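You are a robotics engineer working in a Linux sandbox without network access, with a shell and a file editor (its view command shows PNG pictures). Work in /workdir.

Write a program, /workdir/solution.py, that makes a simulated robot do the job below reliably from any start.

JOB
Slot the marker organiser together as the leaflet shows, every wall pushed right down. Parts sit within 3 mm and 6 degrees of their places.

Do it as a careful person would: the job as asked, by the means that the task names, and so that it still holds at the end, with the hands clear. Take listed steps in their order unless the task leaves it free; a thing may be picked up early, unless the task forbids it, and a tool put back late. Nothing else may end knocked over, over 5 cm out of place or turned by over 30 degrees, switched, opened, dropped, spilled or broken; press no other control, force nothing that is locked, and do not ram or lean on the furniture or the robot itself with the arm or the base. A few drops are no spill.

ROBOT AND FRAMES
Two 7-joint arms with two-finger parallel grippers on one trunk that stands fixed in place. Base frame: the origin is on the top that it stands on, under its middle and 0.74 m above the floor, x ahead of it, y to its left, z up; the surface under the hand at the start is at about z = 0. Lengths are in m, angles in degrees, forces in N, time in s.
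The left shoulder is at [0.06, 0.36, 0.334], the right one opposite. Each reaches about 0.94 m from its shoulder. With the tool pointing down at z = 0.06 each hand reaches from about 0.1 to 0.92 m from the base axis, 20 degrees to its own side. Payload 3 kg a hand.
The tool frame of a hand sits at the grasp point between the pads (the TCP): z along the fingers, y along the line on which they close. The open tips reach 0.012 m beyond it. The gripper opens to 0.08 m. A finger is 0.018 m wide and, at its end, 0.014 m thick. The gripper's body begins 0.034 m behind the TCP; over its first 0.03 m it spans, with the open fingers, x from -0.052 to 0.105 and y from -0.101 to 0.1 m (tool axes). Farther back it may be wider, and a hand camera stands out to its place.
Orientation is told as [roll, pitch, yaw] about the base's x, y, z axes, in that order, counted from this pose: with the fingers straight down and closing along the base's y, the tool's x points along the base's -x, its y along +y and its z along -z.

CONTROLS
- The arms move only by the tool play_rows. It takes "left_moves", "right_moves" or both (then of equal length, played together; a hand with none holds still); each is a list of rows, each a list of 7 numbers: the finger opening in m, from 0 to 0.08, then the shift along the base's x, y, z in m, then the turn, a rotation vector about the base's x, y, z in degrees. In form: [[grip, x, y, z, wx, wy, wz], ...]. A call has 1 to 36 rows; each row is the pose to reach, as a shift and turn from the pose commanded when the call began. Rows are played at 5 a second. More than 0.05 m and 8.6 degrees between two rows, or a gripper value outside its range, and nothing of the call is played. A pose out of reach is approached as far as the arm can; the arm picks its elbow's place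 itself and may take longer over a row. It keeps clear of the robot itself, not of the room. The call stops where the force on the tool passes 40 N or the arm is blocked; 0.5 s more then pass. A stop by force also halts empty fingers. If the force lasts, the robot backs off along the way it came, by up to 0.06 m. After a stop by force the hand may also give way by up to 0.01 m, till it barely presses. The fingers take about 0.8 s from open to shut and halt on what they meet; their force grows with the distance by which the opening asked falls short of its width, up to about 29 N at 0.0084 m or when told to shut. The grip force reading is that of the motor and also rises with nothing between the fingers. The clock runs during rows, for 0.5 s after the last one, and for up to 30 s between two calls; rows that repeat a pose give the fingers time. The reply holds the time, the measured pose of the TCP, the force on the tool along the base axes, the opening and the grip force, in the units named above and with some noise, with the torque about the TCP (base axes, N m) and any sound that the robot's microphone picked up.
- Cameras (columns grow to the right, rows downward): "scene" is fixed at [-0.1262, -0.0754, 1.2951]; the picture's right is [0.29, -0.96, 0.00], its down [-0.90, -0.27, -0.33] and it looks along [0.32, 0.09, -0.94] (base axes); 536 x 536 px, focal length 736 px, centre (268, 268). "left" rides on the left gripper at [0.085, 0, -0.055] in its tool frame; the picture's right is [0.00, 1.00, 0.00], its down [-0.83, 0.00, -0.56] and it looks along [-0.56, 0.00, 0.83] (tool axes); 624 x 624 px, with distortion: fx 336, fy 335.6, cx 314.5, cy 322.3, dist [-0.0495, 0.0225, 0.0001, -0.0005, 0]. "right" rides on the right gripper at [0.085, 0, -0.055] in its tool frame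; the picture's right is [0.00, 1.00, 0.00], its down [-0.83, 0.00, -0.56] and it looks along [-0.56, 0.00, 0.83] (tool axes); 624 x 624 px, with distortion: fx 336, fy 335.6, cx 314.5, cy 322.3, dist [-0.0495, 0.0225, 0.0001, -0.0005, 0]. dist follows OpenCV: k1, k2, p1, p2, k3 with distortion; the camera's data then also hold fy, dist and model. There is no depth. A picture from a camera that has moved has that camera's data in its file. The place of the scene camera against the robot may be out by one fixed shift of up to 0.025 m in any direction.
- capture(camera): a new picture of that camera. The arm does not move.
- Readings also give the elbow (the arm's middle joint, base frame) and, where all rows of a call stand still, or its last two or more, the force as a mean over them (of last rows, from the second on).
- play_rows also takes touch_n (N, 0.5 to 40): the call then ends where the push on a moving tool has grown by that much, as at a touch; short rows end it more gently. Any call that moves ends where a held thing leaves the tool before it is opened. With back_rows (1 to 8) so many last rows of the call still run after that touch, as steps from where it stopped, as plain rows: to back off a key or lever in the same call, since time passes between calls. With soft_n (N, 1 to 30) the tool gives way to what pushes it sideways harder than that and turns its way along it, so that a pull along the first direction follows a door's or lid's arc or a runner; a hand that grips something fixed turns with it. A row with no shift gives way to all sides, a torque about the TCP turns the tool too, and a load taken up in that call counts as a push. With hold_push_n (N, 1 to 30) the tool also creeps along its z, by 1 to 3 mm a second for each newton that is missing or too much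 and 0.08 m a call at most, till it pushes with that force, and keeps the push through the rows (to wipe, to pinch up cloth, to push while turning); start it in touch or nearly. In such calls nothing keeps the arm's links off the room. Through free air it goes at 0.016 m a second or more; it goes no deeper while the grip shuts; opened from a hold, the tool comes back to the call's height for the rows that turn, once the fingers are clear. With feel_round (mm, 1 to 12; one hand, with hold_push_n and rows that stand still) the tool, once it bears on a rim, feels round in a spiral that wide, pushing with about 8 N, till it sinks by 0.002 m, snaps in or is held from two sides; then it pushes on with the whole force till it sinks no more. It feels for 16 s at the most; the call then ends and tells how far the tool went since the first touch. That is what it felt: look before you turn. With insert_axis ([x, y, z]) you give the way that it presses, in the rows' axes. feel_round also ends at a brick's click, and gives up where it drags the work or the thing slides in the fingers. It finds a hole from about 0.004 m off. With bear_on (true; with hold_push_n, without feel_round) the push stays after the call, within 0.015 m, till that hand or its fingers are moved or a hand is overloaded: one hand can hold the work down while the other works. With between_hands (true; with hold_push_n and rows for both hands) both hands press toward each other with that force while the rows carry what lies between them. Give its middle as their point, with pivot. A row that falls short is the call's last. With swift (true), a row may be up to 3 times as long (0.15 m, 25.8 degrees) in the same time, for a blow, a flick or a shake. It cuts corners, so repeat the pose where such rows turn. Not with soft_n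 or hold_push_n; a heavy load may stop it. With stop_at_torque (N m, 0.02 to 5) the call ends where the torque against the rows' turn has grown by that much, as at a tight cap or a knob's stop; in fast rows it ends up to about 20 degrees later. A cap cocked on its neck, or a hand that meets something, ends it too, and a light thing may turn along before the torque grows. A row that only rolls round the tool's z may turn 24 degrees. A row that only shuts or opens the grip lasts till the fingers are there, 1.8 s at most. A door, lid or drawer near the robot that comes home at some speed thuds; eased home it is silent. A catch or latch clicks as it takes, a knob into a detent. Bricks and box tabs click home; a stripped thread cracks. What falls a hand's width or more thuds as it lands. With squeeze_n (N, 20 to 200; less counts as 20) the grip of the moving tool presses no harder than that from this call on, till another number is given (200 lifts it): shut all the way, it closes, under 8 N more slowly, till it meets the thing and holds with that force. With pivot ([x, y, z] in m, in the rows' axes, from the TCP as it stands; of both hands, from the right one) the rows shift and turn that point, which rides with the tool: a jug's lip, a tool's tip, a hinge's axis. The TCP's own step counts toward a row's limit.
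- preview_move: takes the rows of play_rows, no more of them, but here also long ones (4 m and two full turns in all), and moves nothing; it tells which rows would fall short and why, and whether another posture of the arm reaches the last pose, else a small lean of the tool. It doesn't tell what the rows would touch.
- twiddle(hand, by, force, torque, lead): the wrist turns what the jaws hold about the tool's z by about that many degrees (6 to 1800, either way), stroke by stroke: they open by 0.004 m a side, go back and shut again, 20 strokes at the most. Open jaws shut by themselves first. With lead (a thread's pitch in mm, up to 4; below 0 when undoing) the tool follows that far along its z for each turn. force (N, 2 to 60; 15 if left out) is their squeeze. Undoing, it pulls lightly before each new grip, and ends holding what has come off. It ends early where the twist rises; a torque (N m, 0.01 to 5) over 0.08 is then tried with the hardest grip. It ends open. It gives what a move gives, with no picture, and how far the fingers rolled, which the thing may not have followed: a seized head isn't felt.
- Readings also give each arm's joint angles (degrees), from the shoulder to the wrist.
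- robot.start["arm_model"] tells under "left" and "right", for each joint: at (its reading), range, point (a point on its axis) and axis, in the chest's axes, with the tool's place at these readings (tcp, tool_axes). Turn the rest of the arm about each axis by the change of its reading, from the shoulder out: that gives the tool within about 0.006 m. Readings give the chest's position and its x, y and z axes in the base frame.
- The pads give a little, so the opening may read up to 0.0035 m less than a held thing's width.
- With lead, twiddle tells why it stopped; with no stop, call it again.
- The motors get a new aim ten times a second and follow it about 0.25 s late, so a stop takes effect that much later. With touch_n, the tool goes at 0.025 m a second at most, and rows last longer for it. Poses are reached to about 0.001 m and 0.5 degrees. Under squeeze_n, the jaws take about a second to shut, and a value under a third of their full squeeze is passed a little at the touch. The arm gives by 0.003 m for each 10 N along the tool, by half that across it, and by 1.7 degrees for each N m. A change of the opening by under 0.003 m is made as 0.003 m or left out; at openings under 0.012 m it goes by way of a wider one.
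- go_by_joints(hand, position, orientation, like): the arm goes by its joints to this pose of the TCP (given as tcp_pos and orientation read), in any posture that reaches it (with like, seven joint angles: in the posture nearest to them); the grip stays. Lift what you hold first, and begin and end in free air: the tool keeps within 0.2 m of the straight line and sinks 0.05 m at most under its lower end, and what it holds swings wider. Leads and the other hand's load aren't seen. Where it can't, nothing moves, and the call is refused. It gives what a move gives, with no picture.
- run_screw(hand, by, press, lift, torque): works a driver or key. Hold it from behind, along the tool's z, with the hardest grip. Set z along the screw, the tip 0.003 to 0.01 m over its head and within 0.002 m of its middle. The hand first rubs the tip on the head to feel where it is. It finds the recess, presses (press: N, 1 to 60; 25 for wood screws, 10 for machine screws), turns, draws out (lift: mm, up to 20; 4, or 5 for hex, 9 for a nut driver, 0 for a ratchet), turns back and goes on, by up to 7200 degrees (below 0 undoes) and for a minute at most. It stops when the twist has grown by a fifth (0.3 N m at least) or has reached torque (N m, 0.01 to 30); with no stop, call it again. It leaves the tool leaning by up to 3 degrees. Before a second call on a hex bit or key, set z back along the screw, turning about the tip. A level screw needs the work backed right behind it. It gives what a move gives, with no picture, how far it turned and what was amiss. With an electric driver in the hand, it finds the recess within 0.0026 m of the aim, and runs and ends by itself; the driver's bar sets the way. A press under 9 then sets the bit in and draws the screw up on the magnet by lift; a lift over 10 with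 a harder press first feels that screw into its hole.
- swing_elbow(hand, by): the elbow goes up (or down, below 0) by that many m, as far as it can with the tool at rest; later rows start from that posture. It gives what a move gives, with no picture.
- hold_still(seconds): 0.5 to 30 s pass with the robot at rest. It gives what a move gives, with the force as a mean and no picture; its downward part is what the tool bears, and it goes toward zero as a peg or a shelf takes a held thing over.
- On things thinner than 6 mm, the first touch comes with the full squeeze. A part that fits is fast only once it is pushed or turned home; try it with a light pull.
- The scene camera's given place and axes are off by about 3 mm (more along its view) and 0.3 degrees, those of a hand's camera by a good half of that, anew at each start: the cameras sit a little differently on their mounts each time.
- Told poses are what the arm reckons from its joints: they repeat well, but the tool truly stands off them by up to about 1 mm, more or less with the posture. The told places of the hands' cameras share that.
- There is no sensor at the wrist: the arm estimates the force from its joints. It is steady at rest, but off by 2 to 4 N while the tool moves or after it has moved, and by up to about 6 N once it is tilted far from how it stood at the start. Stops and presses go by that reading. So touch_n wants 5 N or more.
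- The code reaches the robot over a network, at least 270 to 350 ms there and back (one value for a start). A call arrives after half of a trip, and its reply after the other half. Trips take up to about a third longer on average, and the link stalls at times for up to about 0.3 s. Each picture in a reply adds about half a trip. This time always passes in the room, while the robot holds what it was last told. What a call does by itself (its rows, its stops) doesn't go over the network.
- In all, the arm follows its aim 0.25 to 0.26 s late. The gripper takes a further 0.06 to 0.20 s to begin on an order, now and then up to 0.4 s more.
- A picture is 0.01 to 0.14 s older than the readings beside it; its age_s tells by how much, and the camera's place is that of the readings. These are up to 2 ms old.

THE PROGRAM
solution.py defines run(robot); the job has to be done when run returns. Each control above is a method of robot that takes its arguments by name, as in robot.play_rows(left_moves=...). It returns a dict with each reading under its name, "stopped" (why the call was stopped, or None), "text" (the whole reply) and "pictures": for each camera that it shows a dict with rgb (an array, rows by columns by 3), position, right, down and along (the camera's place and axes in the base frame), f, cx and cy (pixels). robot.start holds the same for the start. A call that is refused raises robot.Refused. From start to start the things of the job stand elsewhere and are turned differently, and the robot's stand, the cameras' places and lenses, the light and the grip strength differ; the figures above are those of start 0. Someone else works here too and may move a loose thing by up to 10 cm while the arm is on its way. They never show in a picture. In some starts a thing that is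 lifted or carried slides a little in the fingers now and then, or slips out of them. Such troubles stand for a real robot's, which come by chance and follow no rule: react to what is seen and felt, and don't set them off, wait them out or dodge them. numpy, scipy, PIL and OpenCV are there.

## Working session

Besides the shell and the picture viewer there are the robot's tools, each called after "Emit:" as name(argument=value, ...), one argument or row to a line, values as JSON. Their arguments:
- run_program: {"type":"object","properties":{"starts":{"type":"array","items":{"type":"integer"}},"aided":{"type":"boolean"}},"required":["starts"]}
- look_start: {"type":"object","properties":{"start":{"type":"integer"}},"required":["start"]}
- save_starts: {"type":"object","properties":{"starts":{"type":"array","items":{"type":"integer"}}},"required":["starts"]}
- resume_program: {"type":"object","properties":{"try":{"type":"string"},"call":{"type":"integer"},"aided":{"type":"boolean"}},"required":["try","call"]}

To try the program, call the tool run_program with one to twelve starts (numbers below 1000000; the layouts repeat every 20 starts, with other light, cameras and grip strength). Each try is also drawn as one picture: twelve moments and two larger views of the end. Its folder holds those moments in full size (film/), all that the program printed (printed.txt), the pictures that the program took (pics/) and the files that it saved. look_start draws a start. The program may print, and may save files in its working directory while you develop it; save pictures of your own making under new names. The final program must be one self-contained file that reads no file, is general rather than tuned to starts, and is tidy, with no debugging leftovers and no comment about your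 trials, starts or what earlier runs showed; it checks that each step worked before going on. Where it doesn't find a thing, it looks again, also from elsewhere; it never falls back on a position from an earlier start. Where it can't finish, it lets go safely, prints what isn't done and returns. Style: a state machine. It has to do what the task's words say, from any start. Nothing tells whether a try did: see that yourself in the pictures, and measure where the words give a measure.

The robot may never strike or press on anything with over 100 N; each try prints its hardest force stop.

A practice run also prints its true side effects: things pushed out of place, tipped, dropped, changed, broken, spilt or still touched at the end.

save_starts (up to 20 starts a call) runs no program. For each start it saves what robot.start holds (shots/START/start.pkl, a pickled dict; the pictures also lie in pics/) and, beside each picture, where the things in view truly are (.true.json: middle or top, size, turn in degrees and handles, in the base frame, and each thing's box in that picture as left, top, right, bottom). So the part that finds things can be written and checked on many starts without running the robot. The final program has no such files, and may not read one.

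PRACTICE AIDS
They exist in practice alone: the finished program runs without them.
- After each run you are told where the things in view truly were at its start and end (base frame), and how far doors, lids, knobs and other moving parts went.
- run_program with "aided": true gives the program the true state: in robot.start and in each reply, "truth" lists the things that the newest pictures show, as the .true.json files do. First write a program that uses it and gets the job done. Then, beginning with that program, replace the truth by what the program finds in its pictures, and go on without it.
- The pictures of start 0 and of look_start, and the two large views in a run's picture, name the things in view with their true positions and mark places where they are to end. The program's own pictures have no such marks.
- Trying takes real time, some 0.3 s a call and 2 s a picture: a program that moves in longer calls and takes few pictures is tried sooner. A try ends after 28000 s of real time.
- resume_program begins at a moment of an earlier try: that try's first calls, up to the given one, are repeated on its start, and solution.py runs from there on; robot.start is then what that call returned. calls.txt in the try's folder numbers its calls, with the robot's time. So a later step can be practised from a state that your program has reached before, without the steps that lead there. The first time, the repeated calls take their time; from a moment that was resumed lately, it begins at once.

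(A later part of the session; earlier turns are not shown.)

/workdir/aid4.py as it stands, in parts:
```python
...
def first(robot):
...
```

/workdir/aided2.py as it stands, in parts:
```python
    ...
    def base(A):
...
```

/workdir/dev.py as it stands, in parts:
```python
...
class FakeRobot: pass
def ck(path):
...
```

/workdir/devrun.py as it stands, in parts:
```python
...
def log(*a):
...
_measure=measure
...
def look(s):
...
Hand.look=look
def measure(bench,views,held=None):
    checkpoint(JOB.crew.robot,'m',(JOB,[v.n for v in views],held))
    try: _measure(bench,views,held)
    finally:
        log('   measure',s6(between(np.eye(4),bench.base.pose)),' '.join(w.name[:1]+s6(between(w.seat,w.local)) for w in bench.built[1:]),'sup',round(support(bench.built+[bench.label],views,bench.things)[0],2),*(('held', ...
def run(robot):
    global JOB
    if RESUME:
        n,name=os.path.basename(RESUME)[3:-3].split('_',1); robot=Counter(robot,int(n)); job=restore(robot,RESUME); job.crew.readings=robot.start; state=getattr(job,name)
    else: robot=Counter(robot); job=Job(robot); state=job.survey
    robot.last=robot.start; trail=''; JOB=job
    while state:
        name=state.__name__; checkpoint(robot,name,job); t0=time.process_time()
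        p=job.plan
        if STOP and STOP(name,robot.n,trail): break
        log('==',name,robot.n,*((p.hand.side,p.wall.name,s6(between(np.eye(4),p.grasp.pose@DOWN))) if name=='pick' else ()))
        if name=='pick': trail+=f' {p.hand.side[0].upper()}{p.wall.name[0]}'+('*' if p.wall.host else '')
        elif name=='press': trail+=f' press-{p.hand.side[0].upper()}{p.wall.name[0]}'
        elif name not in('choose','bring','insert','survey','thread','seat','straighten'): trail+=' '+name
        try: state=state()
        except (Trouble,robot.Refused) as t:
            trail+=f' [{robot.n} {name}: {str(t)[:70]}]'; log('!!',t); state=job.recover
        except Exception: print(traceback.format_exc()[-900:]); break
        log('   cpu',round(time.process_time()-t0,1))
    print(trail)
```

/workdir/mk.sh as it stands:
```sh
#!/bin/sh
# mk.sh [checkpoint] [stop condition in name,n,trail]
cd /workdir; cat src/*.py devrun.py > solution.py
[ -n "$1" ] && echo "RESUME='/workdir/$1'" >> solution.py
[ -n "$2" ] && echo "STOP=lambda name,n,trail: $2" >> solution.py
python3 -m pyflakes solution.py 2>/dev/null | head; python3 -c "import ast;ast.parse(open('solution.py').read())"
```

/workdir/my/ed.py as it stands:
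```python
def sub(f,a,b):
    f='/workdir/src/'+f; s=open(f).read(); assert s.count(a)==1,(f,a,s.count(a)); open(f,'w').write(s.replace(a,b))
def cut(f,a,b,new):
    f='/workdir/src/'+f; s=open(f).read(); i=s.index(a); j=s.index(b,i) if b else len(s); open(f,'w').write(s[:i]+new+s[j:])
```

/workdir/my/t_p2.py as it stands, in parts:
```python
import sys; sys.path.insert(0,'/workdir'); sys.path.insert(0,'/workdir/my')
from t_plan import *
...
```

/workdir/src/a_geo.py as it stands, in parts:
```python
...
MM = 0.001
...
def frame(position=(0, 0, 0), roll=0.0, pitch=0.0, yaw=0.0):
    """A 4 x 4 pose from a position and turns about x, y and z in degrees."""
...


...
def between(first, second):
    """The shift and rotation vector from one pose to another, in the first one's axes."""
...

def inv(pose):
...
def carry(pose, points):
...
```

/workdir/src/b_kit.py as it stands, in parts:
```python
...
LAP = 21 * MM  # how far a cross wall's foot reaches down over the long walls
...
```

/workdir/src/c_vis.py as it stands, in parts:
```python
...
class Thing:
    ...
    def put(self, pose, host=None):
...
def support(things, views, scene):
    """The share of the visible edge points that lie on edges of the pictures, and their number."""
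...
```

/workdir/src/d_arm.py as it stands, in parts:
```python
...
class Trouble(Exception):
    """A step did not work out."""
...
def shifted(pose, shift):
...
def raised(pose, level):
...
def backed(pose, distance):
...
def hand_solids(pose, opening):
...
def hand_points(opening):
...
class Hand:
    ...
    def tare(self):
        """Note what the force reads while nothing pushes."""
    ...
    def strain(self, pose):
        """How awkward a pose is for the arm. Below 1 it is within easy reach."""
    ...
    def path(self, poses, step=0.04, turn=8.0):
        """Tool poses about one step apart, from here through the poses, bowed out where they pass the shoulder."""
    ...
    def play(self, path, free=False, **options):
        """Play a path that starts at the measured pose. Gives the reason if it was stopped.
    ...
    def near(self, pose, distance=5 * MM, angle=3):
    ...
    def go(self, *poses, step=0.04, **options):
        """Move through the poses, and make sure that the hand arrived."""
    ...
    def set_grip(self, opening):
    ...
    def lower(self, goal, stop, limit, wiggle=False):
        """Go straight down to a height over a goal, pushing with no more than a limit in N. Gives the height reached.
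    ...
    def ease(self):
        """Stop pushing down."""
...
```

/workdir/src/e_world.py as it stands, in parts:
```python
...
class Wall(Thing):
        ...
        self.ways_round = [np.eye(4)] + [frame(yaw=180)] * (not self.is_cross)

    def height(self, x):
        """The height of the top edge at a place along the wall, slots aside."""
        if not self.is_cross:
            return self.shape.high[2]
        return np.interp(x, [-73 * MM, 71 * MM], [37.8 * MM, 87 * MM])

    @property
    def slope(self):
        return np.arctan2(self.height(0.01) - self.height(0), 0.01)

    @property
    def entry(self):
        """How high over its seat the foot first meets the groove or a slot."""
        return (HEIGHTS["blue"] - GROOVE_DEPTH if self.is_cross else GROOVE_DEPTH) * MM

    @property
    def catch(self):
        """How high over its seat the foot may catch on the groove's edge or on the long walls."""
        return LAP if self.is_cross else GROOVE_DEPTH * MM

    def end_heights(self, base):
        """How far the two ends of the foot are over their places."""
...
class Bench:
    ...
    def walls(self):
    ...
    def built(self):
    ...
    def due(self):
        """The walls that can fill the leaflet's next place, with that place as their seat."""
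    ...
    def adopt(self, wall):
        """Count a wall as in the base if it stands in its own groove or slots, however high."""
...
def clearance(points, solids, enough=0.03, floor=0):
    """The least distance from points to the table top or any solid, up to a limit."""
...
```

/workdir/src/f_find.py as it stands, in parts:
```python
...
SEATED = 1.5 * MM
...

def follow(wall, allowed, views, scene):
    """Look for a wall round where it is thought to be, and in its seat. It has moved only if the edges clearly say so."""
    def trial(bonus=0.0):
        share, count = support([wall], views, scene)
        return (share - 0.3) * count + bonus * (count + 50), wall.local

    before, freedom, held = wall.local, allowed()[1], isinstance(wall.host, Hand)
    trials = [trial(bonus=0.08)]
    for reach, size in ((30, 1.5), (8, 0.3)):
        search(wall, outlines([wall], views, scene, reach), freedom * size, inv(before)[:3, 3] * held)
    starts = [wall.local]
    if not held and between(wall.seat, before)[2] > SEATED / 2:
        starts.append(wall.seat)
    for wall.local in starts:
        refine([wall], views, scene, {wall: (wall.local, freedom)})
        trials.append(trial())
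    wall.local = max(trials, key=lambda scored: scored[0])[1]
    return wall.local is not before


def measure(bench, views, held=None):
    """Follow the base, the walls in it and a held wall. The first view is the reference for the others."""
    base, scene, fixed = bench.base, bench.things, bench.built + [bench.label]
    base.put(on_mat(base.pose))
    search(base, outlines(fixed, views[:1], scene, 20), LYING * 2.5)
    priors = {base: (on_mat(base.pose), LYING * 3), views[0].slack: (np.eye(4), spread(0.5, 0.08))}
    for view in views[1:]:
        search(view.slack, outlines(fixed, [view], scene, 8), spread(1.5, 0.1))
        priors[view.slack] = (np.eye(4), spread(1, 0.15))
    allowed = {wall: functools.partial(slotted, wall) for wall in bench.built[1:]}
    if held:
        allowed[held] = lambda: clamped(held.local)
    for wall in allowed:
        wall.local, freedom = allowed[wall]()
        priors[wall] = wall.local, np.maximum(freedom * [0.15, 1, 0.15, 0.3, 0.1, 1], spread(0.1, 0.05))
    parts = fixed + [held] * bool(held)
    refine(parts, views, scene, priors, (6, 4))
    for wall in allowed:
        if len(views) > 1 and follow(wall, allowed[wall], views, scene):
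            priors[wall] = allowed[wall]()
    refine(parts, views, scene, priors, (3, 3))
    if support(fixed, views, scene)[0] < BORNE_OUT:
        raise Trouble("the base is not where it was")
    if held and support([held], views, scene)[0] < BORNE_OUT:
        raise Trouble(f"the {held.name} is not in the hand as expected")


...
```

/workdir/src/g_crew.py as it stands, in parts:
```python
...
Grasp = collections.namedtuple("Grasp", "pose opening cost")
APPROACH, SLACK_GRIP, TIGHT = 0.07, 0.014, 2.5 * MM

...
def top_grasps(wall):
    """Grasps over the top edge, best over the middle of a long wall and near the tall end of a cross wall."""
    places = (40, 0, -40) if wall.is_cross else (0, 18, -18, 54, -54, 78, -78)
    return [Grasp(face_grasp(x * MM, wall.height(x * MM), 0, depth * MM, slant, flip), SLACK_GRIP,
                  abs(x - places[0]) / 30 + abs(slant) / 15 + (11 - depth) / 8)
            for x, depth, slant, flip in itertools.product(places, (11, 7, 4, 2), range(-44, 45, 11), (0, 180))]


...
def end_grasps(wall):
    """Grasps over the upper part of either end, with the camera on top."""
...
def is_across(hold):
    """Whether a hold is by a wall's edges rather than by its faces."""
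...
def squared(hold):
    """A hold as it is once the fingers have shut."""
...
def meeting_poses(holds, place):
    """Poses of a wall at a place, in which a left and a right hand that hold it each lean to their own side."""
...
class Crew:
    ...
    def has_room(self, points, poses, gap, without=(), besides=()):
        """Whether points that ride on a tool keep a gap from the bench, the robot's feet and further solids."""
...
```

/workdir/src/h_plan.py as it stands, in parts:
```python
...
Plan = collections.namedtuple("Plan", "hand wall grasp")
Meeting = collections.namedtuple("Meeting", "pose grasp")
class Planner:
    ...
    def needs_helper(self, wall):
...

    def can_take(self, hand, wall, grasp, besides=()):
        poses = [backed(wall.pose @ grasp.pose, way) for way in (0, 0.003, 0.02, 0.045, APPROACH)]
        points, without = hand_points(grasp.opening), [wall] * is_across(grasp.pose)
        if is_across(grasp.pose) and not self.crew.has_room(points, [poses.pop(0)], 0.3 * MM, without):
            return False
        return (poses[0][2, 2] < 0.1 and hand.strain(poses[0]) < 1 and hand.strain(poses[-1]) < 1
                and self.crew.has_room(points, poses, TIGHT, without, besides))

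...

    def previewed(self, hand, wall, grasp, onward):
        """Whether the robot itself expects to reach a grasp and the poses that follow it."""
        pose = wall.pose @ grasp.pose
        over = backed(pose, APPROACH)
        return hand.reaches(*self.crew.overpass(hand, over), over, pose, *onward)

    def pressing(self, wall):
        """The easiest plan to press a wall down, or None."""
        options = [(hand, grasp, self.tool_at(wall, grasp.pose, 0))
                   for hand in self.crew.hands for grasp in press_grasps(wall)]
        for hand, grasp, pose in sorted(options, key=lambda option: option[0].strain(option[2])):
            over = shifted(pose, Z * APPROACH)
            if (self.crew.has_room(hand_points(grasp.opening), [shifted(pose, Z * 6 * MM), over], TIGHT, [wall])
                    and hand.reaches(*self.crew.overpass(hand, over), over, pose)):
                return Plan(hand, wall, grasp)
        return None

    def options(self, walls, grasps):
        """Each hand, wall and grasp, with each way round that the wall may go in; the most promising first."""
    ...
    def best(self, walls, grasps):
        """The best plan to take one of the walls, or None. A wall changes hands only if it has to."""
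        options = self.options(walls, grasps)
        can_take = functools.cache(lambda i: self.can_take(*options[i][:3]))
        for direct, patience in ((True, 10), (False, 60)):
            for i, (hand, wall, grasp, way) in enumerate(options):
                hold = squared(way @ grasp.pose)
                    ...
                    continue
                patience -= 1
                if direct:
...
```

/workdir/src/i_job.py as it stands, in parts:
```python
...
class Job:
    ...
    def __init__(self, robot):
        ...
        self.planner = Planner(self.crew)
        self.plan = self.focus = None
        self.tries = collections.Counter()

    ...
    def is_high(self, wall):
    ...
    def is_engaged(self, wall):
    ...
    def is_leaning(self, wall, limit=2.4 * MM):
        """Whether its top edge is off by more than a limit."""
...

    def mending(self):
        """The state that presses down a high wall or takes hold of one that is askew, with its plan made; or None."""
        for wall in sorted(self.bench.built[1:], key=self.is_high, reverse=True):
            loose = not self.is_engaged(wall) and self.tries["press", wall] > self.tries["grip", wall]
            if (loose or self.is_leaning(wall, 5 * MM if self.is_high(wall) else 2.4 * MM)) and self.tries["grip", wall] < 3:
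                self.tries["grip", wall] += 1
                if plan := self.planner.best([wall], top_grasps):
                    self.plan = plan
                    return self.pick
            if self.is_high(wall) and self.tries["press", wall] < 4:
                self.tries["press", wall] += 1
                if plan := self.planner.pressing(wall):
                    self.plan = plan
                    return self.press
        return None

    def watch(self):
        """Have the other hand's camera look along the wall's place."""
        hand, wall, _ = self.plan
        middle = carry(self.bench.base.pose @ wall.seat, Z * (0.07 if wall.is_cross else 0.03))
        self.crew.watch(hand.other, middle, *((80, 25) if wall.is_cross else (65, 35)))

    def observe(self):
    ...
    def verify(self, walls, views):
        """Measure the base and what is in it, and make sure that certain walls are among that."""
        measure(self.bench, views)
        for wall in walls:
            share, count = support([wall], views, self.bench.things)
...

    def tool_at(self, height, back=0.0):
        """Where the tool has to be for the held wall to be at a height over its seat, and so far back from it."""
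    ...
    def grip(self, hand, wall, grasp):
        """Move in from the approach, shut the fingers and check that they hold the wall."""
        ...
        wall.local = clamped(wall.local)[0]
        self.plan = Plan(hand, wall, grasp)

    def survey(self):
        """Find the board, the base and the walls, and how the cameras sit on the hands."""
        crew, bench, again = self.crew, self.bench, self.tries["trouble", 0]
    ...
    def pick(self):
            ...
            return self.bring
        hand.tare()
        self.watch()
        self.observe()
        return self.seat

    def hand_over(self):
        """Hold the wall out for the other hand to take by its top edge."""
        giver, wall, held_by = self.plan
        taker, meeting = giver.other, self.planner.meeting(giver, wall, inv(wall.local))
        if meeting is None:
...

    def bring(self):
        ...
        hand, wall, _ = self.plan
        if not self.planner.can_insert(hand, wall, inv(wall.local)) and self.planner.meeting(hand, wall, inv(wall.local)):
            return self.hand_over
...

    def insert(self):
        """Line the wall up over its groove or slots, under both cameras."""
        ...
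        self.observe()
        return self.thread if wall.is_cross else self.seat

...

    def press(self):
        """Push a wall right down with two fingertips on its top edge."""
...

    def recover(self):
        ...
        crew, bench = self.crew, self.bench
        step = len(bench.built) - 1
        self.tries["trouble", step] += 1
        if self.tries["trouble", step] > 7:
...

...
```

```bash
cd /workdir; python3 - <<'E'
import sys; sys.path.insert(0,'/workdir/my')
from ed import *
f='e_world.py'
cut(f,'''    @property
    def lap_offset''','''    @property
    def things''','')
f='g_crew.py'
sub(f,'APPROACH, SLACK_GRIP, TIGHT = 0.07, 0.014, 2.5 * MM','APPROACH, SLACK_GRIP = 0.07, 0.014\nTIGHT, SCANT = 2.5 * MM, 0.5 * MM')
sub(f,'''    """Grasps over the top edge, best over the middle of a long wall and near the tall end of a cross wall."""
    places = (40, 0, -40) if wall.is_cross else (0, 18, -18, 54, -54, 78, -78)
''','''    """Grasps over the top edge, best over where the wall meets resistance: its middle, or at first its tall end."""
    places = (0, 18, -18, 54, -54, 78, -78)
    if wall.is_cross:
        places = (0,) if wall.is_in else (40, 0, -40)
''')
sub('e_world.py','''    def height(self, x):''','''    @property
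    def is_in(self):
        """Whether it stands in the base, however high."""
        return isinstance(self.host, Thing)

    def height(self, x):''')
f='h_plan.py'
cut(f,'    def can_take(','    def previewed(','''    def can_take(self, hand, wall, grasp, gap, besides=()):
        poses = [backed(wall.pose @ grasp.pose, way) for way in (0, 0.003, 0.02, 0.045, APPROACH)]
        points, without = hand_points(grasp.opening), [wall] * is_across(grasp.pose)
        if is_across(grasp.pose) and not self.crew.has_room(points, [poses.pop(0)], 0.3 * MM, without):
            return False
        return (poses[0][2, 2] < 0.1 and hand.strain(poses[0]) < 1 and hand.strain(poses[-1]) < 1
                and self.crew.has_room(points, poses, gap, without, besides))

    def can_insert(self, hand, wall, hold, gap):
        poses = [self.tool_at(wall, hold, height) for height in (0, 0.02, 0.11)]
        return (not is_across(hold) and poses[0][2, 2] < -0.68 and max(map(hand.strain, poses)) < 1
                and self.crew.has_room(hand_points(SLACK_GRIP), poses, gap, [wall])
                and (not self.needs_helper(wall) or self.steadying_grasp(hand.other, wall, hold) is not None))

    def inserting_grasps(self, hand, wall):
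        """Grasps with which a hand can insert a wall, the best first."""
        grasps = sorted(top_grasps(wall), key=lambda grasp: grasp.cost)
        for gap in (TIGHT, SCANT):
            yield from (grasp for grasp in grasps if self.can_insert(hand, wall, grasp.pose, gap))

    def steadying_grasp(self, helper, wall, hold):
        """A grasp on the rear wall's end, on the helper's side and clear of the hand that holds a cross wall."""
        rear = self.bench.long_walls[0]
        worker = [solid for height in (0, 0.07) for solid in hand_solids(self.tool_at(wall, hold, height), 0.004)]
        return next((grasp for grasp in end_grasps(rear) if (rear.pose @ grasp.pose)[1, 2] * helper.outward < 0
                     and self.can_take(helper, rear, grasp, TIGHT, worker)), None)

    def meeting(self, giver, wall, hold, grasps):
        """Where and with which of the grasps the other hand can take a wall over, or None."""
        taker, place = giver.other, carry(self.bench.base.pose, (0.06, 0, 0.24))
        giving = [solid for opening in (0.004, 0.08) for solid in hand_solids(hold, opening)]
        for grasp in grasps:
            way = [backed(grasp.pose, distance) for distance in (0, 0.03, 0.06, 0.1)]
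            if all(clearance(carry(pose, hand_points(grasp.opening)), giving, floor=-1) > 6 * MM for pose in way):
                holds = [hold, grasp.pose][::int(giver.outward)]
                for pose in meeting_poses(holds, place):
                    if all(hand.strain(pose @ tool) < 0.9 and self.crew.has_room(hand_points(0.08), [pose @ tool], 0.015, [wall])
                           for hand, tool in ((giver, hold), (taker, grasp.pose), (taker, way[-1]))):
                        return Meeting(pose, grasp)
        return None

''')
sub(f,'over], TIGHT, [wall])','over], SCANT, [wall])')
cut(f,'        can_take = functools.cache(',None,'''        can_take = functools.cache(lambda i, gap: self.can_take(*options[i][:3], gap))
        taking_over = functools.cache(lambda hand, wall: list(self.inserting_grasps(hand, wall)))
        for direct, gap in itertools.product((True, False), (TIGHT, SCANT)):
            patience = 10 if direct else 30
            for i, (hand, wall, grasp, way) in enumerate(options):
                hold = squared(way @ grasp.pose)
                if not (patience and can_take(i, gap) and (self.can_insert(hand, wall, hold, gap) if direct else not wall.is_in)):
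                    continue
                patience -= 1
                if direct:
                    onward = [self.tool_at(wall, hold, height) for height in (0.12, 0)]
                elif meeting := self.meeting(hand, wall, hold, taking_over(hand.other, wall)):
                    onward = [meeting.pose @ hold]
                else:
                    continue
                if self.previewed(hand, wall, grasp, [shifted(wall.pose @ grasp.pose, Z * 0.12), *onward]):
                    wall.local = wall.local @ way
                    return Plan(hand, wall, grasp._replace(pose=way @ grasp.pose))
        return None
''')
f='f_find.py'
cut(f,'def follow(','    before, freedom','''def follow(wall, allowed, views, scene, guesses=()):
    """Look for a wall round where it is thought to be, and at further guesses. It has moved only if the edges say so."""
    def trial(bonus=0.0):
        share, count = support([wall], views, scene)
        return (share - 0.3) * count + bonus * (count + 50), wall.local

''')
sub(f,'''    starts = [wall.local]
    if not held and between(wall.seat, before)[2] > SEATED / 2:
        starts.append(wall.seat)
    for wall.local in starts:
''','''    for wall.local in [wall.local, *guesses]:
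''')
sub(f,'''def measure(bench, views, held=None):
    """Follow the base, the walls in it and a held wall. The first view is the reference for the others."""''','''def measure(bench, views, held=None, doubtful=()):
    """Follow the base, the walls in it and a held wall. The first view is the reference for the others.

    Doubtful walls, and those thought to be high, are looked for at all the heights at which they may stick."""''')
sub(f,'''        if len(views) > 1 and follow(wall, allowed[wall], views, scene):
''','''        unsure = wall.is_in and (wall in doubtful or wall.end_heights(base).max() > SEATED)
        guesses = [frame(Z * height) @ wall.seat for height in np.arange(0, wall.catch + MM, 4 * MM) if unsure]
        if len(views) > 1 and follow(wall, allowed[wall], views, scene, guesses):
''')
f='i_job.py'
sub(f,'self.plan = self.focus = None','self.plan = self.focus = self.way_back = None')
cut(f,'    def mending(','    def watch(','''    def mending(self):
        """The state that presses down a high wall or takes hold of one that is askew, with its plan made; or None."""
        for wall in sorted(self.bench.built[1:], key=lambda wall: (not self.is_leaning(wall, 4 * MM), not self.is_high(wall))):
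            caught = not self.is_engaged(wall) and self.tries["press", wall] > self.tries["grip", wall]
            if (caught or self.is_leaning(wall, 4 * MM if self.is_high(wall) else 2.4 * MM)) and self.tries["grip", wall] < 3:
                self.tries["grip", wall] += 1
                if plan := self.planner.best([wall], top_grasps):
                    self.plan = plan
                    return self.pick
            if self.is_high(wall) and self.tries["press", wall] < 4:
                self.tries["press", wall] += 1
                if plan := self.planner.pressing(wall):
                    self.plan = plan
                    return self.press
        return None

    def meeting(self):
        """Where and how the other hand can take the held wall over, or None."""
        hand, wall, _ = self.plan
        return self.planner.meeting(hand, wall, inv(wall.local), self.planner.inserting_grasps(hand.other, wall))

''')
sub(f,'''        measure(self.bench, views)
        for wall in walls:''','''        measure(self.bench, views, doubtful=walls)
        for wall in walls:''')
sub(f,'''        hand.tare()
        self.watch()
        self.observe()
        return self.seat
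''','''        hand.tare()
        if wall.is_cross:
            return self.lap
        self.watch()
        self.observe()
        return self.seat
''')
sub(f,'taker, meeting = giver.other, self.planner.meeting(giver, wall, inv(wall.local))','taker, meeting = giver.other, self.meeting()')
sub(f,'if not self.planner.can_insert(hand, wall, inv(wall.local)) and self.planner.meeting(hand, wall, inv(wall.local)):','if not self.planner.can_insert(hand, wall, inv(wall.local), SCANT) and self.meeting():')
cut(f,'        return self.thread if wall.is_cross else self.seat','    def press(','''        return self.enter if wall.is_cross else self.seat

    def seat(self):
        """Feel for the groove, and push a long wall into it."""
        hand, wall, _ = self.plan
        for _ in range(3):
            if self.is_engaged(wall):
                break
            hand.play([self.tool_at(wall.entry + 2.5 * MM)] * 2)
            hand.lower(self.tool_at(0), wall.entry - 5 * MM, 15, wiggle=True)
            hand.lower(self.tool_at(0), -4 * MM, 18)
            hand.ease()
            self.observe()
        return self.straighten

    def straighten(self):
        """Set a long wall upright in its groove."""
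        hand, wall, _ = self.plan
        for _ in range(2):
            if self.is_engaged(wall) and self.is_leaning(wall, 1.5 * MM):
                hand.play([self.tool_at(max(wall.end_heights(self.bench.base).mean(), 0))] * 2)
                hand.lower(self.tool_at(0), -3 * MM, 10)
                hand.ease()
                self.observe()
        if not self.bench.adopt(wall):
            raise Trouble(f"the {wall.name} does not go into its groove")
        return self.let_go

    def enter(self):
        """Start a cross wall down the slot of the rear wall."""
        hand, wall, _ = self.plan
        hand.go(self.tool_at(wall.entry + 2.5 * MM))
        if hand.lower(self.tool_at(0), wall.entry - 17 * MM, 18) > wall.entry - 13 * MM:
            hand.ease()
            raise Trouble("the cross wall does not enter its slot")
        return self.steady if self.planner.needs_helper(wall) else self.thread

    def steady(self):
        """Keep the rear wall upright between the other hand's fingers, for the push tips it forward."""
        hand, wall, _ = self.plan
        helper, rear = hand.other, self.bench.long_walls[0]
        hand.ease()
        if grasp := self.planner.steadying_grasp(helper, wall, inv(wall.local)):
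            pose = self.bench.base.pose @ frame(X * 0.7 * MM) @ rear.seat @ grasp.pose
            away = shifted(backed(pose, 0.1), Z * 0.03)
            way = [helper.pose, raised(away, helper.pose[2, 3]), away, backed(pose, 0.03)]
            helper.grip = grasp.opening
            helper.go(*way[1:3])
            helper.go(way[3], pose, step=0.02)
            helper.set_grip(6 * MM)
            self.way_back = way[::-1]
        return self.thread

    def thread(self):
        """Pass the cross wall down the slots, and shift the grip to its middle before the front ones drag on it."""
        hand, wall, _ = self.plan
        hand.lower(self.tool_at(0), 2 * LAP, 18)
        hand.ease()
        wall.put(wall.pose, self.bench.base)
        grasp = next((grasp for grasp in self.planner.inserting_grasps(hand, wall)
                      if between(wall.pose @ grasp.pose, hand.pose)[5] ** 2 < 1), None)
        if grasp is None:
            return self.let_go
        hand.set_grip(grasp.opening)
        self.grip(hand, wall, grasp)
        return self.lap

    def lap(self):
        """Push the cross wall's own slots over the long walls. Once caught, it is tried further back and forward."""
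        hand, wall, _ = self.plan
        for step in (1, 2, 3, -1, -2, -3, 0) if self.tries["grip", wall] else (0,):
            goal = self.tool_at(0, back=step * 2.5 * MM)
            if step:
                hand.play([raised(goal, hand.pose[2, 3])] * 2)
            hand.lower(goal, LAP + 2 * MM, 18)
            height = hand.lower(goal, LAP - 7 * MM, 18, wiggle=True)
            if height < LAP - 5 * MM:
                height = hand.lower(goal, -4 * MM, 18)
            hand.ease()
            if height < LAP - 5 * MM:
                break
        wall.host, wall.local = self.bench.base, frame(Z * max(height, 0)) @ wall.seat
        return self.let_go

    def let_go(self):
        """Take the hands off, and see how the wall stands."""
        hand, wall, _ = self.plan
        helper, way, self.way_back = hand.other, self.way_back, None
        hand.set_grip(SLACK_GRIP)
        hand.go(backed(hand.pose, APPROACH), step=0.02)
        if way:
            helper.set_grip(0.03)
            helper.go(*way[:2], step=0.02)
            helper.grip = 0.08
            helper.go(*way[2:])
        elif helper.near(helper.rest, 0.03, 10):
            self.watch()
        self.verify([wall], [hand.look(), helper.look()])
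        return self.choose

''')
sub(f,'''        step = len(bench.built) - 1
''','''        step, self.way_back = len(bench.built) - 1, None
''')
s=open('/workdir/devrun.py').read()
s=s.replace('def measure(bench,views,held=None):','def measure(bench,views,held=None,doubtful=()):').replace('_measure(bench,views,held)','_measure(bench,views,held,doubtful)').replace("'thread','seat','straighten')","'thread','seat','straighten','enter','steady','lap','let_go')")
open('/workdir/devrun.py','w').write(s)
E
grep -n "host is\|is_in" src/*.py; cat my/t_plan.py
```

```text
src/c_vis.py:34:        return self.local if self.host is None else self.host.pose @ self.local
src/c_vis.py:41:        self.host, self.local = host, pose if host is None else inv(host.pose) @ pose
src/e_world.py:15:    def is_in(self):
src/e_world.py:67:        return [self.base] + [wall for wall in self.walls if wall.host is self.base]
src/e_world.py:71:        return [wall for wall in self.walls if wall.host is None]
src/e_world.py:76:        return any(wall.host is self.base for wall in self.cross_walls)
src/e_world.py:101:        walls = [wall for wall in self.long_walls if wall.host is not self.base][:1]
src/e_world.py:103:            walls = [wall for wall in self.cross_walls if wall.host is not self.base]
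src/e_world.py:104:            taken = [round(wall.seat[1, 3] / MM) for wall in self.cross_walls if wall.host is self.base]
src/e_world.py:116:        return wall.host is self.base
src/f_find.py:253:        unsure = wall.is_in and (wall in doubtful or wall.end_heights(base).max() > SEATED)
src/f_find.py:288:            guesses += [base.pose @ wall.seat] + [wall.taken_from] * (host is None)
src/f_find.py:292:            missing[wall] = None if host is base else host
src/g_crew.py:19:        places = (0,) if wall.is_in else (40, 0, -40)
src/g_crew.py:92:        return next((wall for wall in self.bench.walls if wall.host is hand), None)
src/h_plan.py:84:            for grasp, way in itertools.product(grasps(wall), wall.ways_round if wall.host is None else [np.eye(4)]):
src/h_plan.py:101:                if not (patience and can_take(i, gap) and (self.can_insert(hand, wall, hold, gap) if direct else not wall.is_in)):
src/i_job.py:149:        bench, in_base = self.bench, wall.host is self.bench.base
src/i_job.py:195:        top = max(thing.local[2, 3] * (thing.host is not None) + thing.shape.high[2] for thing in self.bench.built)
src/i_job.py:390:            if wall.host is not bench.base:
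from dev import *
FakeRobot.preview_move=lambda s,**k:{'text':'every row is in reach'}
def synth(bx,by):
    job=ck('runs/032_start43/ck_036_choose.ck'); B=job.bench
    B.set_board(frame((bx+.04,by,0)),310,640); B.base.put(frame((bx,by,.009)))
    for w in B.long_walls: w.put(frame((bx+{'orange':-.078,'blue':-.016,'yellow':.046,'red':.108}[w.name],by+.222,.009),yaw=-90))
    for i,w in enumerate(B.cross_walls): w.put(frame((bx,by-.138-.04*i,.009),yaw=180*(i in(1,4))))
    B.add_racks(); return job
if __name__=='__main__':
  for bx,by in ((.265,.05),(.265,-.05),(.315,0),(.315,-.05),(.315,.05),(.315,.1),(.315,.15)):
    job=synth(bx,by); B=job.bench; P=job.planner; out=[]; t=time.time()
    while B.due():
        p=P.best(B.due(),top_grasps)
        if p is None: out.append('NONE'); w=B.due()[0]
        else:
            w=p.wall; v=coordinates(p.grasp.pose); hold=squared(p.grasp.pose)
            out.append(f"{p.hand.side[0].upper()}{w.name[0]}{B.cross_walls.index(w) if w.is_cross else ''}:{v[0]*1000:.0f},{(w.height(v[0])-v[2])*1000:.0f},{v[4]:.0f},{coordinates(P.tool_at(w,hold,0))[5]:.0f}"+('' if P.can_insert(p.hand,w,hold) else 'H'))
        w.host,w.local=B.base,w.seat
    print((bx,by),' '.join(out),round(time.time()-t,1))
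```

```bash
cd /workdir; python3 - <<'E'
import sys; sys.path.insert(0,'/workdir/my')
from ed import *
f='i_job.py'
sub(f,'if between(wall.pose @ grasp.pose, hand.pose)[5] ** 2 < 1), None)','if (wall.pose @ grasp.pose)[:3, 0] @ hand.pose[:3, 0] > 0.7), None)')
sub(f,'''        for step in (1, 2, 3, -1, -2, -3, 0) if self.tries["grip", wall] else (0,):''','''        caught = wall.end_heights(self.bench.base).mean() < LAP + 5 * MM
        for step in (1, 2, 3, -1, -2, -3, 0) if caught else (0,):''')
sub(f,'''        hand.tare()
        if wall.is_cross:
            return self.lap''','''        if wall.is_cross:
            return self.lap''')
sub(f,'''        self.plan = Plan(hand, wall, grasp)

''','''        self.plan = Plan(hand, wall, grasp)
        hand.tare()

''')
sub(f,'bench, in_base = self.bench, wall.host is self.bench.base','bench, in_base = self.bench, wall.is_in')
sub(f,'if wall.host is not bench.base:','if not wall.is_in:')
f='e_world.py'
s=open('/workdir/src/'+f).read().replace('wall.host is not self.base','not wall.is_in').replace('wall.host is self.base','wall.is_in'); open('/workdir/src/'+f,'w').write(s)
E
sed -i "s/P.can_insert(p.hand,w,hold)/P.can_insert(p.hand,w,hold,SCANT)/; s/        w.host,w.local=B.base,w.seat/        w.host,w.local=B.base,w.seat\n        if p and w.is_cross:\n            tool=P.tool_at(w,hold,0); g=next((g for g in P.inserting_grasps(p.hand,w) if (w.pose@g.pose)[:3,0]@tool[:3,0]>.7),None); v=coordinates(g.pose); out[-1]+=f'>{(w.height(0)-v[2])*1000:.0f},{v[4]:.0f}'/" my/t_plan.py; PYTHONPATH=$PYTHONPATH:/workdir python3 my/t_plan.py; python3 - <<'E'
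from dev import *
FakeRobot.preview_move=lambda s,**k:{'text':'every row is in reach'}
job=ck('runs/036_start8/ck_197_choose.ck'); t=time.time(); p=job.planner.best(job.bench.due(),top_grasps); print(p.hand.side,p.grasp.pose[:3,3],time.time()-t)
E
./mk.sh "" "trail.count('[')>=6 or n>1300"
```

```text
(0.265, 0.05) Rb:0,11,-0,90 Rr:0,7,-0,90 Ro:-54,2,-0,90 Ry:0,2,-0,90 Rc0:40,4,-0,0>11,-0 Lc2:40,7,-0,0>7,-0 Lc3:40,7,-0,180>7,-0 Lc1:40,7,-0,0>2,11 Lc4:40,7,-0,0>7,-0 8.1
(0.265, -0.05) Rb:0,11,-0,90 Rr:0,7,-0,90 Ro:0,2,-0,90 Ry:0,2,-0,90 Rc2:40,2,22,0>11,-0 Lc3:40,7,-0,180>7,-0 Lc1:40,7,-0,0>7,-0 Lc4:40,7,-0,0>7,-0 Lc0:40,7,-11,180>7,-0 11.7
(0.315, 0) Rb:0,11,-0,90 Lr:0,7,-0,-90 Ro:0,2,-0,90 Ry:0,2,-0,90 Rc2:40,11,-0,0>11,-0 Lc3:40,7,-0,180>7,-0 Lc1:40,7,-0,0>7,-0 Lc4:40,7,-0,0>7,-0 Lc0:40,7,-11,180>7,-0 6.6
(0.315, -0.05) Rb:0,11,-0,90 Lr:0,7,-0,-90 Ro:0,2,-0,90 Ry:0,2,-0,90 Rc0:40,4,-0,0>11,-0 Lc2:40,7,-0,180>7,-0 Lc1:40,7,-0,0>7,-0 Lc3:40,7,-0,0>7,-0 Lc4:40,7,-0,0>7,-0 7.8
(0.315, 0.05) Rb:0,11,-0,90 Lr:0,7,-0,-90 Ro:-18,2,-0,90 Ry:0,2,-0,90 Rc2:40,11,-0,0>11,-0 Lc3:40,7,-0,180>7,-0 Lc1:40,7,-0,0>7,-0 Lc4:40,7,-0,0>7,-0 Lc0:40,7,-11,180>7,-0 7.8
(0.315, 0.1) Rb:0,11,-0,90 Lr:0,7,-0,-90 Ro:-54,2,-0,90 Ry:0,2,-0,90 Rc2:40,11,-0,0>11,-0 Lc3:40,7,-0,0>7,-0 Lc1:40,7,-0,0>7,-0 Lc4:40,7,-0,0>2,11 Lc0:40,7,-11,180>7,-0 8.1
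(0.315, 0.15) Rb:0,11,-0,90 Lr:0,7,-0,-90 Ro:78,7,33,-90 Ly:-78,2,-11,-90 Rc2:40,11,-0,0>11,-0 Rc3:40,7,-0,180>7,-0 Rc1:40,7,-0,0>7,-0 Rc0:40,7,-11,180>7,-0 Lc4:40,7,-0,0>7,-0 10.9
right [0.   0.   0.04] 3.620579719543457
```

Emit:
run_program(
  starts=[28,37],
  aided=true,
)

```text
start 28: the program ran to its end; ended at 1012 s after 576 calls; force stops 0; side effects: none; picture: runs/037_start28/film.png
truly, at the start (base frame, m): yellow long wall middle [0.311, 0.272, 0.034], turned -90.0 degrees; orange long wall middle [0.187, 0.272, 0.041], turned -90.0 degrees; red long wall middle [0.373, 0.272, 0.048], turned -90.0 degrees; blue long wall middle [0.249, 0.272, 0.055], turned -90.0 degrees; sloping cross wall middle [0.265, -0.088, 0.052], turned 0.0 degrees; sloping cross wall middle [0.265, -0.128, 0.052], turned -180.0 degrees; sloping cross wall middle [0.265, -0.168, 0.052], turned 0.0 degrees; sloping cross wall middle [0.265, -0.208, 0.052], turned 0.0 degrees; sloping cross wall middle [0.265, -0.248, 0.052], turned -180.0 degrees; organiser leaflet middle [0.578, 0.078, 0.133], turned -92.0 degrees; organiser work board middle [0.305, 0.05, 0.012], turned -90.0 degrees; grooved organiser base middle [0.265, 0.05, 0.019], turned -90.0 degrees
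truly, at the end (base frame, m): yellow long wall middle [0.199, 0.052, 0.046], turned -90.0 degrees; orange long wall middle [0.239, 0.052, 0.053], turned -90.0 degrees; red long wall middle [0.279, 0.052, 0.06], turned -90.0 degrees; blue long wall middle [0.319, 0.052, 0.067], turned -90.0 degrees; sloping cross wall middle [0.259, 0.052, 0.073], turned 0.0 degrees; sloping cross wall middle [0.26, 0.124, 0.073], turned 0.0 degrees; sloping cross wall middle [0.26, 0.088, 0.073], turned 0.0 degrees; sloping cross wall middle [0.259, 0.016, 0.073], turned 0.0 degrees; sloping cross wall middle [0.259, -0.02, 0.072], turned 0.0 degrees
 Rb Rr Ro Ry Rc Lc Lc Lc Lc inspect finish

start 37: the program ran to its end; ended at 1195 s after 698 calls; force stops 0; side effects: none; picture: runs/037_start37/film.png
truly, at the start (base frame, m): yellow long wall middle [0.361, 0.222, 0.034], turned -90.0 degrees; orange long wall middle [0.237, 0.222, 0.041], turned -90.0 degrees; red long wall middle [0.423, 0.222, 0.048], turned -90.0 degrees; blue long wall middle [0.299, 0.222, 0.055], turned -90.0 degrees; sloping cross wall middle [0.315, -0.138, 0.052], turned 0.0 degrees; sloping cross wall middle [0.315, -0.178, 0.052], turned -180.0 degrees; sloping cross wall middle [0.315, -0.218, 0.052], turned 0.0 degrees; sloping cross wall middle [0.315, -0.258, 0.052], turned 0.0 degrees; sloping cross wall middle [0.315, -0.298, 0.052], turned -180.0 degrees; organiser leaflet middle [0.635, 0.0, 0.133], turned -92.0 degrees
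truly, at the end (base frame, m): yellow long wall middle [0.255, 0.0, 0.046], turned -90.0 degrees; orange long wall middle [0.295, 0.0, 0.053], turned -90.0 degrees; red long wall middle [0.335, 0.0, 0.06], turned -90.0 degrees; blue long wall middle [0.375, 0.0, 0.067], turned -90.0 degrees; sloping cross wall middle [0.315, -0.072, 0.072], turned 0.0 degrees; sloping cross wall middle [0.315, -0.036, 0.073], turned 0.0 degrees; sloping cross wall middle [0.315, 0.0, 0.073], turned 0.0 degrees; sloping cross wall middle [0.315, 0.036, 0.073], turned 0.0 degrees; sloping cross wall middle [0.315, 0.072, 0.073], turned 0.0 degrees
 Rb Rr Ro Ry Rc press-Lc Lb* press-Rc Lb* Lc Lc Lc Lc inspect finish
```

```bash
cd /workdir; cat > my/st.sh <<'E'
#!/bin/sh
# st.sh RUN first-call : measures by state, compact
awk -v a=$2 '/^== /{on=($3>=a); if(on&&$2!="choose")print $2,$3,$4,$5; s=($2!="bring"&&$2!="insert"&&$2!="pick")} /^!!/{if(on)print} /measure/{if(on&&s)print}' /workdir/runs/$1/log.txt | sed -E 's/   measure \[([^,]*),([^,]*),[^]]*\]/  \1 \2/; s/ ([broy])\[[^,]*,[^,]*,([^,]*),([^,]*),[^]]*\]/ \1\3/g; s/ c\[([^,]*),[^,]*,([^,]*),[^]]*\]/ c\2/g; s/sup [0-9.]*//' | tr '\n' '~' | sed -E 's/ *~  / : /g; s/ *~(bring|insert|enter|steady|thread|lap|seat|straighten|let_go)/ \1/g; s/~/\n/g' | cut -c1-${3:-400}
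E
chmod +x my/st.sh; for r in runs/037_*; do echo $r; my/st.sh $(basename $r) 200; done
```

```text
runs/037_start28
seat 203 : 265.1 49.5 b-0.2 r0.0 o-0.2  held [-0.5,-0.0,-0.3,-0.3,0.0,0.0] 0.64 straighten 213 let_go 213 : 264.8 49.2 b-0.1 r0.1 o0.0 y0.0 
pick 223 right cross bring 229 insert 233 enter 243 steady 250 thread 254 lap 266 let_go 286 : 263.6 48.4 b0.8 r-0.7 o-0.6 y-0.5 c0.1 
pick 299 left cross bring 307 insert 310 enter 318 thread 324 lap 336 let_go 352 : 263.4 49.8 b0.2 r-0.2 o-0.0 y0.1 c0.4 c-0.3 
pick 363 left cross bring 369 insert 372 enter 380 thread 386 lap 396 let_go 412 : 260.2 51.9 b-0.7 r-1.5 o-1.2 y-1.4 c-0.0 c-0.4 c-0.4 
pick 421 left cross bring 427 insert 432 enter 440 thread 447 lap 458 let_go 473 : 259.5 51.8 b-0.5 r-0.7 o-0.1 y-0.3 c0.2 c-0.1 c0.0 c-0.3 
pick 484 left cross bring 490 insert 494 enter 504 thread 510 lap 521 let_go 536 : 259.3 52.6 b-0.6 r-0.2 o-0.4 y-0.3 c-0.2 c-0.2 c0.4 c-0.7 c-0.4 
inspect 547 : 259.1 52.6 b-0.4 r-0.3 o-0.7 y-0.6 c-0.1 c-0.6 c-0.7 c-0.9 c-0.6 
finish 576  
runs/037_start37
seat 205 : 314.9 0.2 b-0.3 r-0.4 o-0.5  held [-0.1,-0.0,-0.3,0.1,0.1,-0.1] 0.69 straighten 215 let_go 215 : 314.8 0.1 b-0.3 r-0.3 o-0.1 y0.5 
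pick 225 right cross bring 231 insert 235 enter 243 steady 250 thread 254 lap 268 let_go 285 : 315.7 -0.1 b-1.2 r0.3 o0.4 y0.7 c13.9 
press 298 : 316.3 -0.4 b-1.4 r0.1 o0.2 y0.3 c14.7 : 315.3 -0.3 b-5.0 r-2.9 o-3.1 y-3.0 c0.4 
pick 327 left blue seat 338 straighten 338 : 315.8 -0.4 r0.4 o0.2 y-0.1 c5.1  held [0.0,0.2,-0.1,-0.1,-0.1,0.0] 0.73 let_go 345 : 314.9 -0.1 b-0.5 r0.3 o0.1 y-0.1 c5.1 
press 354 : 315.2 -0.8 b-0.6 r0.2 o0.0 y-0.3 c4.7 : 315.8 -0.4 b-2.3 r0.1 o-0.1 y-0.3 c-0.5 
pick 379 left blue seat 390 straighten 390 : 315.8 -0.2 r0.7 o0.6 y0.3 c-0.3  held [-0.3,-0.4,-0.1,-0.3,0.1,0.1] 0.68 let_go 397 : 315.1 -0.1 b-0.3 r0.6 o0.4 y0.2 c-0.1 
pick 407 left cross bring 414 insert 417 enter 425 thread 433 lap 448 let_go 469 : 315.6 -0.3 b-0.7 r-0.6 o0.4 y0.2 c-0.2 c-0.1 
pick 478 left cross bring 485 insert 489 enter 499 thread 506 lap 519 let_go 537 : 315.3 0.3 b-0.7 r-0.2 o0.2 y0.1 c-0.1 c-0.2 c-0.2 
pick 548 left cross bring 555 insert 559 enter 567 thread 574 lap 588 let_go 607 : 314.2 -0.2 b-0.5 r-0.2 o0.2 y0.1 c-0.2 c-0.0 c-0.2 c-0.4 
pick 618 left cross bring 624 insert 626 enter 634 thread 640 lap 652 let_go 666 : 315.1 0.3 b-0.7 r-0.3 o-0.4 y-0.8 c-0.9 c-0.3 c-0.3 c-0.4 c-0.5 
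inspect 673 : 314.8 0.1 b-0.5 r-0.1 o-0.1 y-0.3 c-0.6 c-0.3 c-0.6 c-0.6 c-0.6 
finish 698  
```

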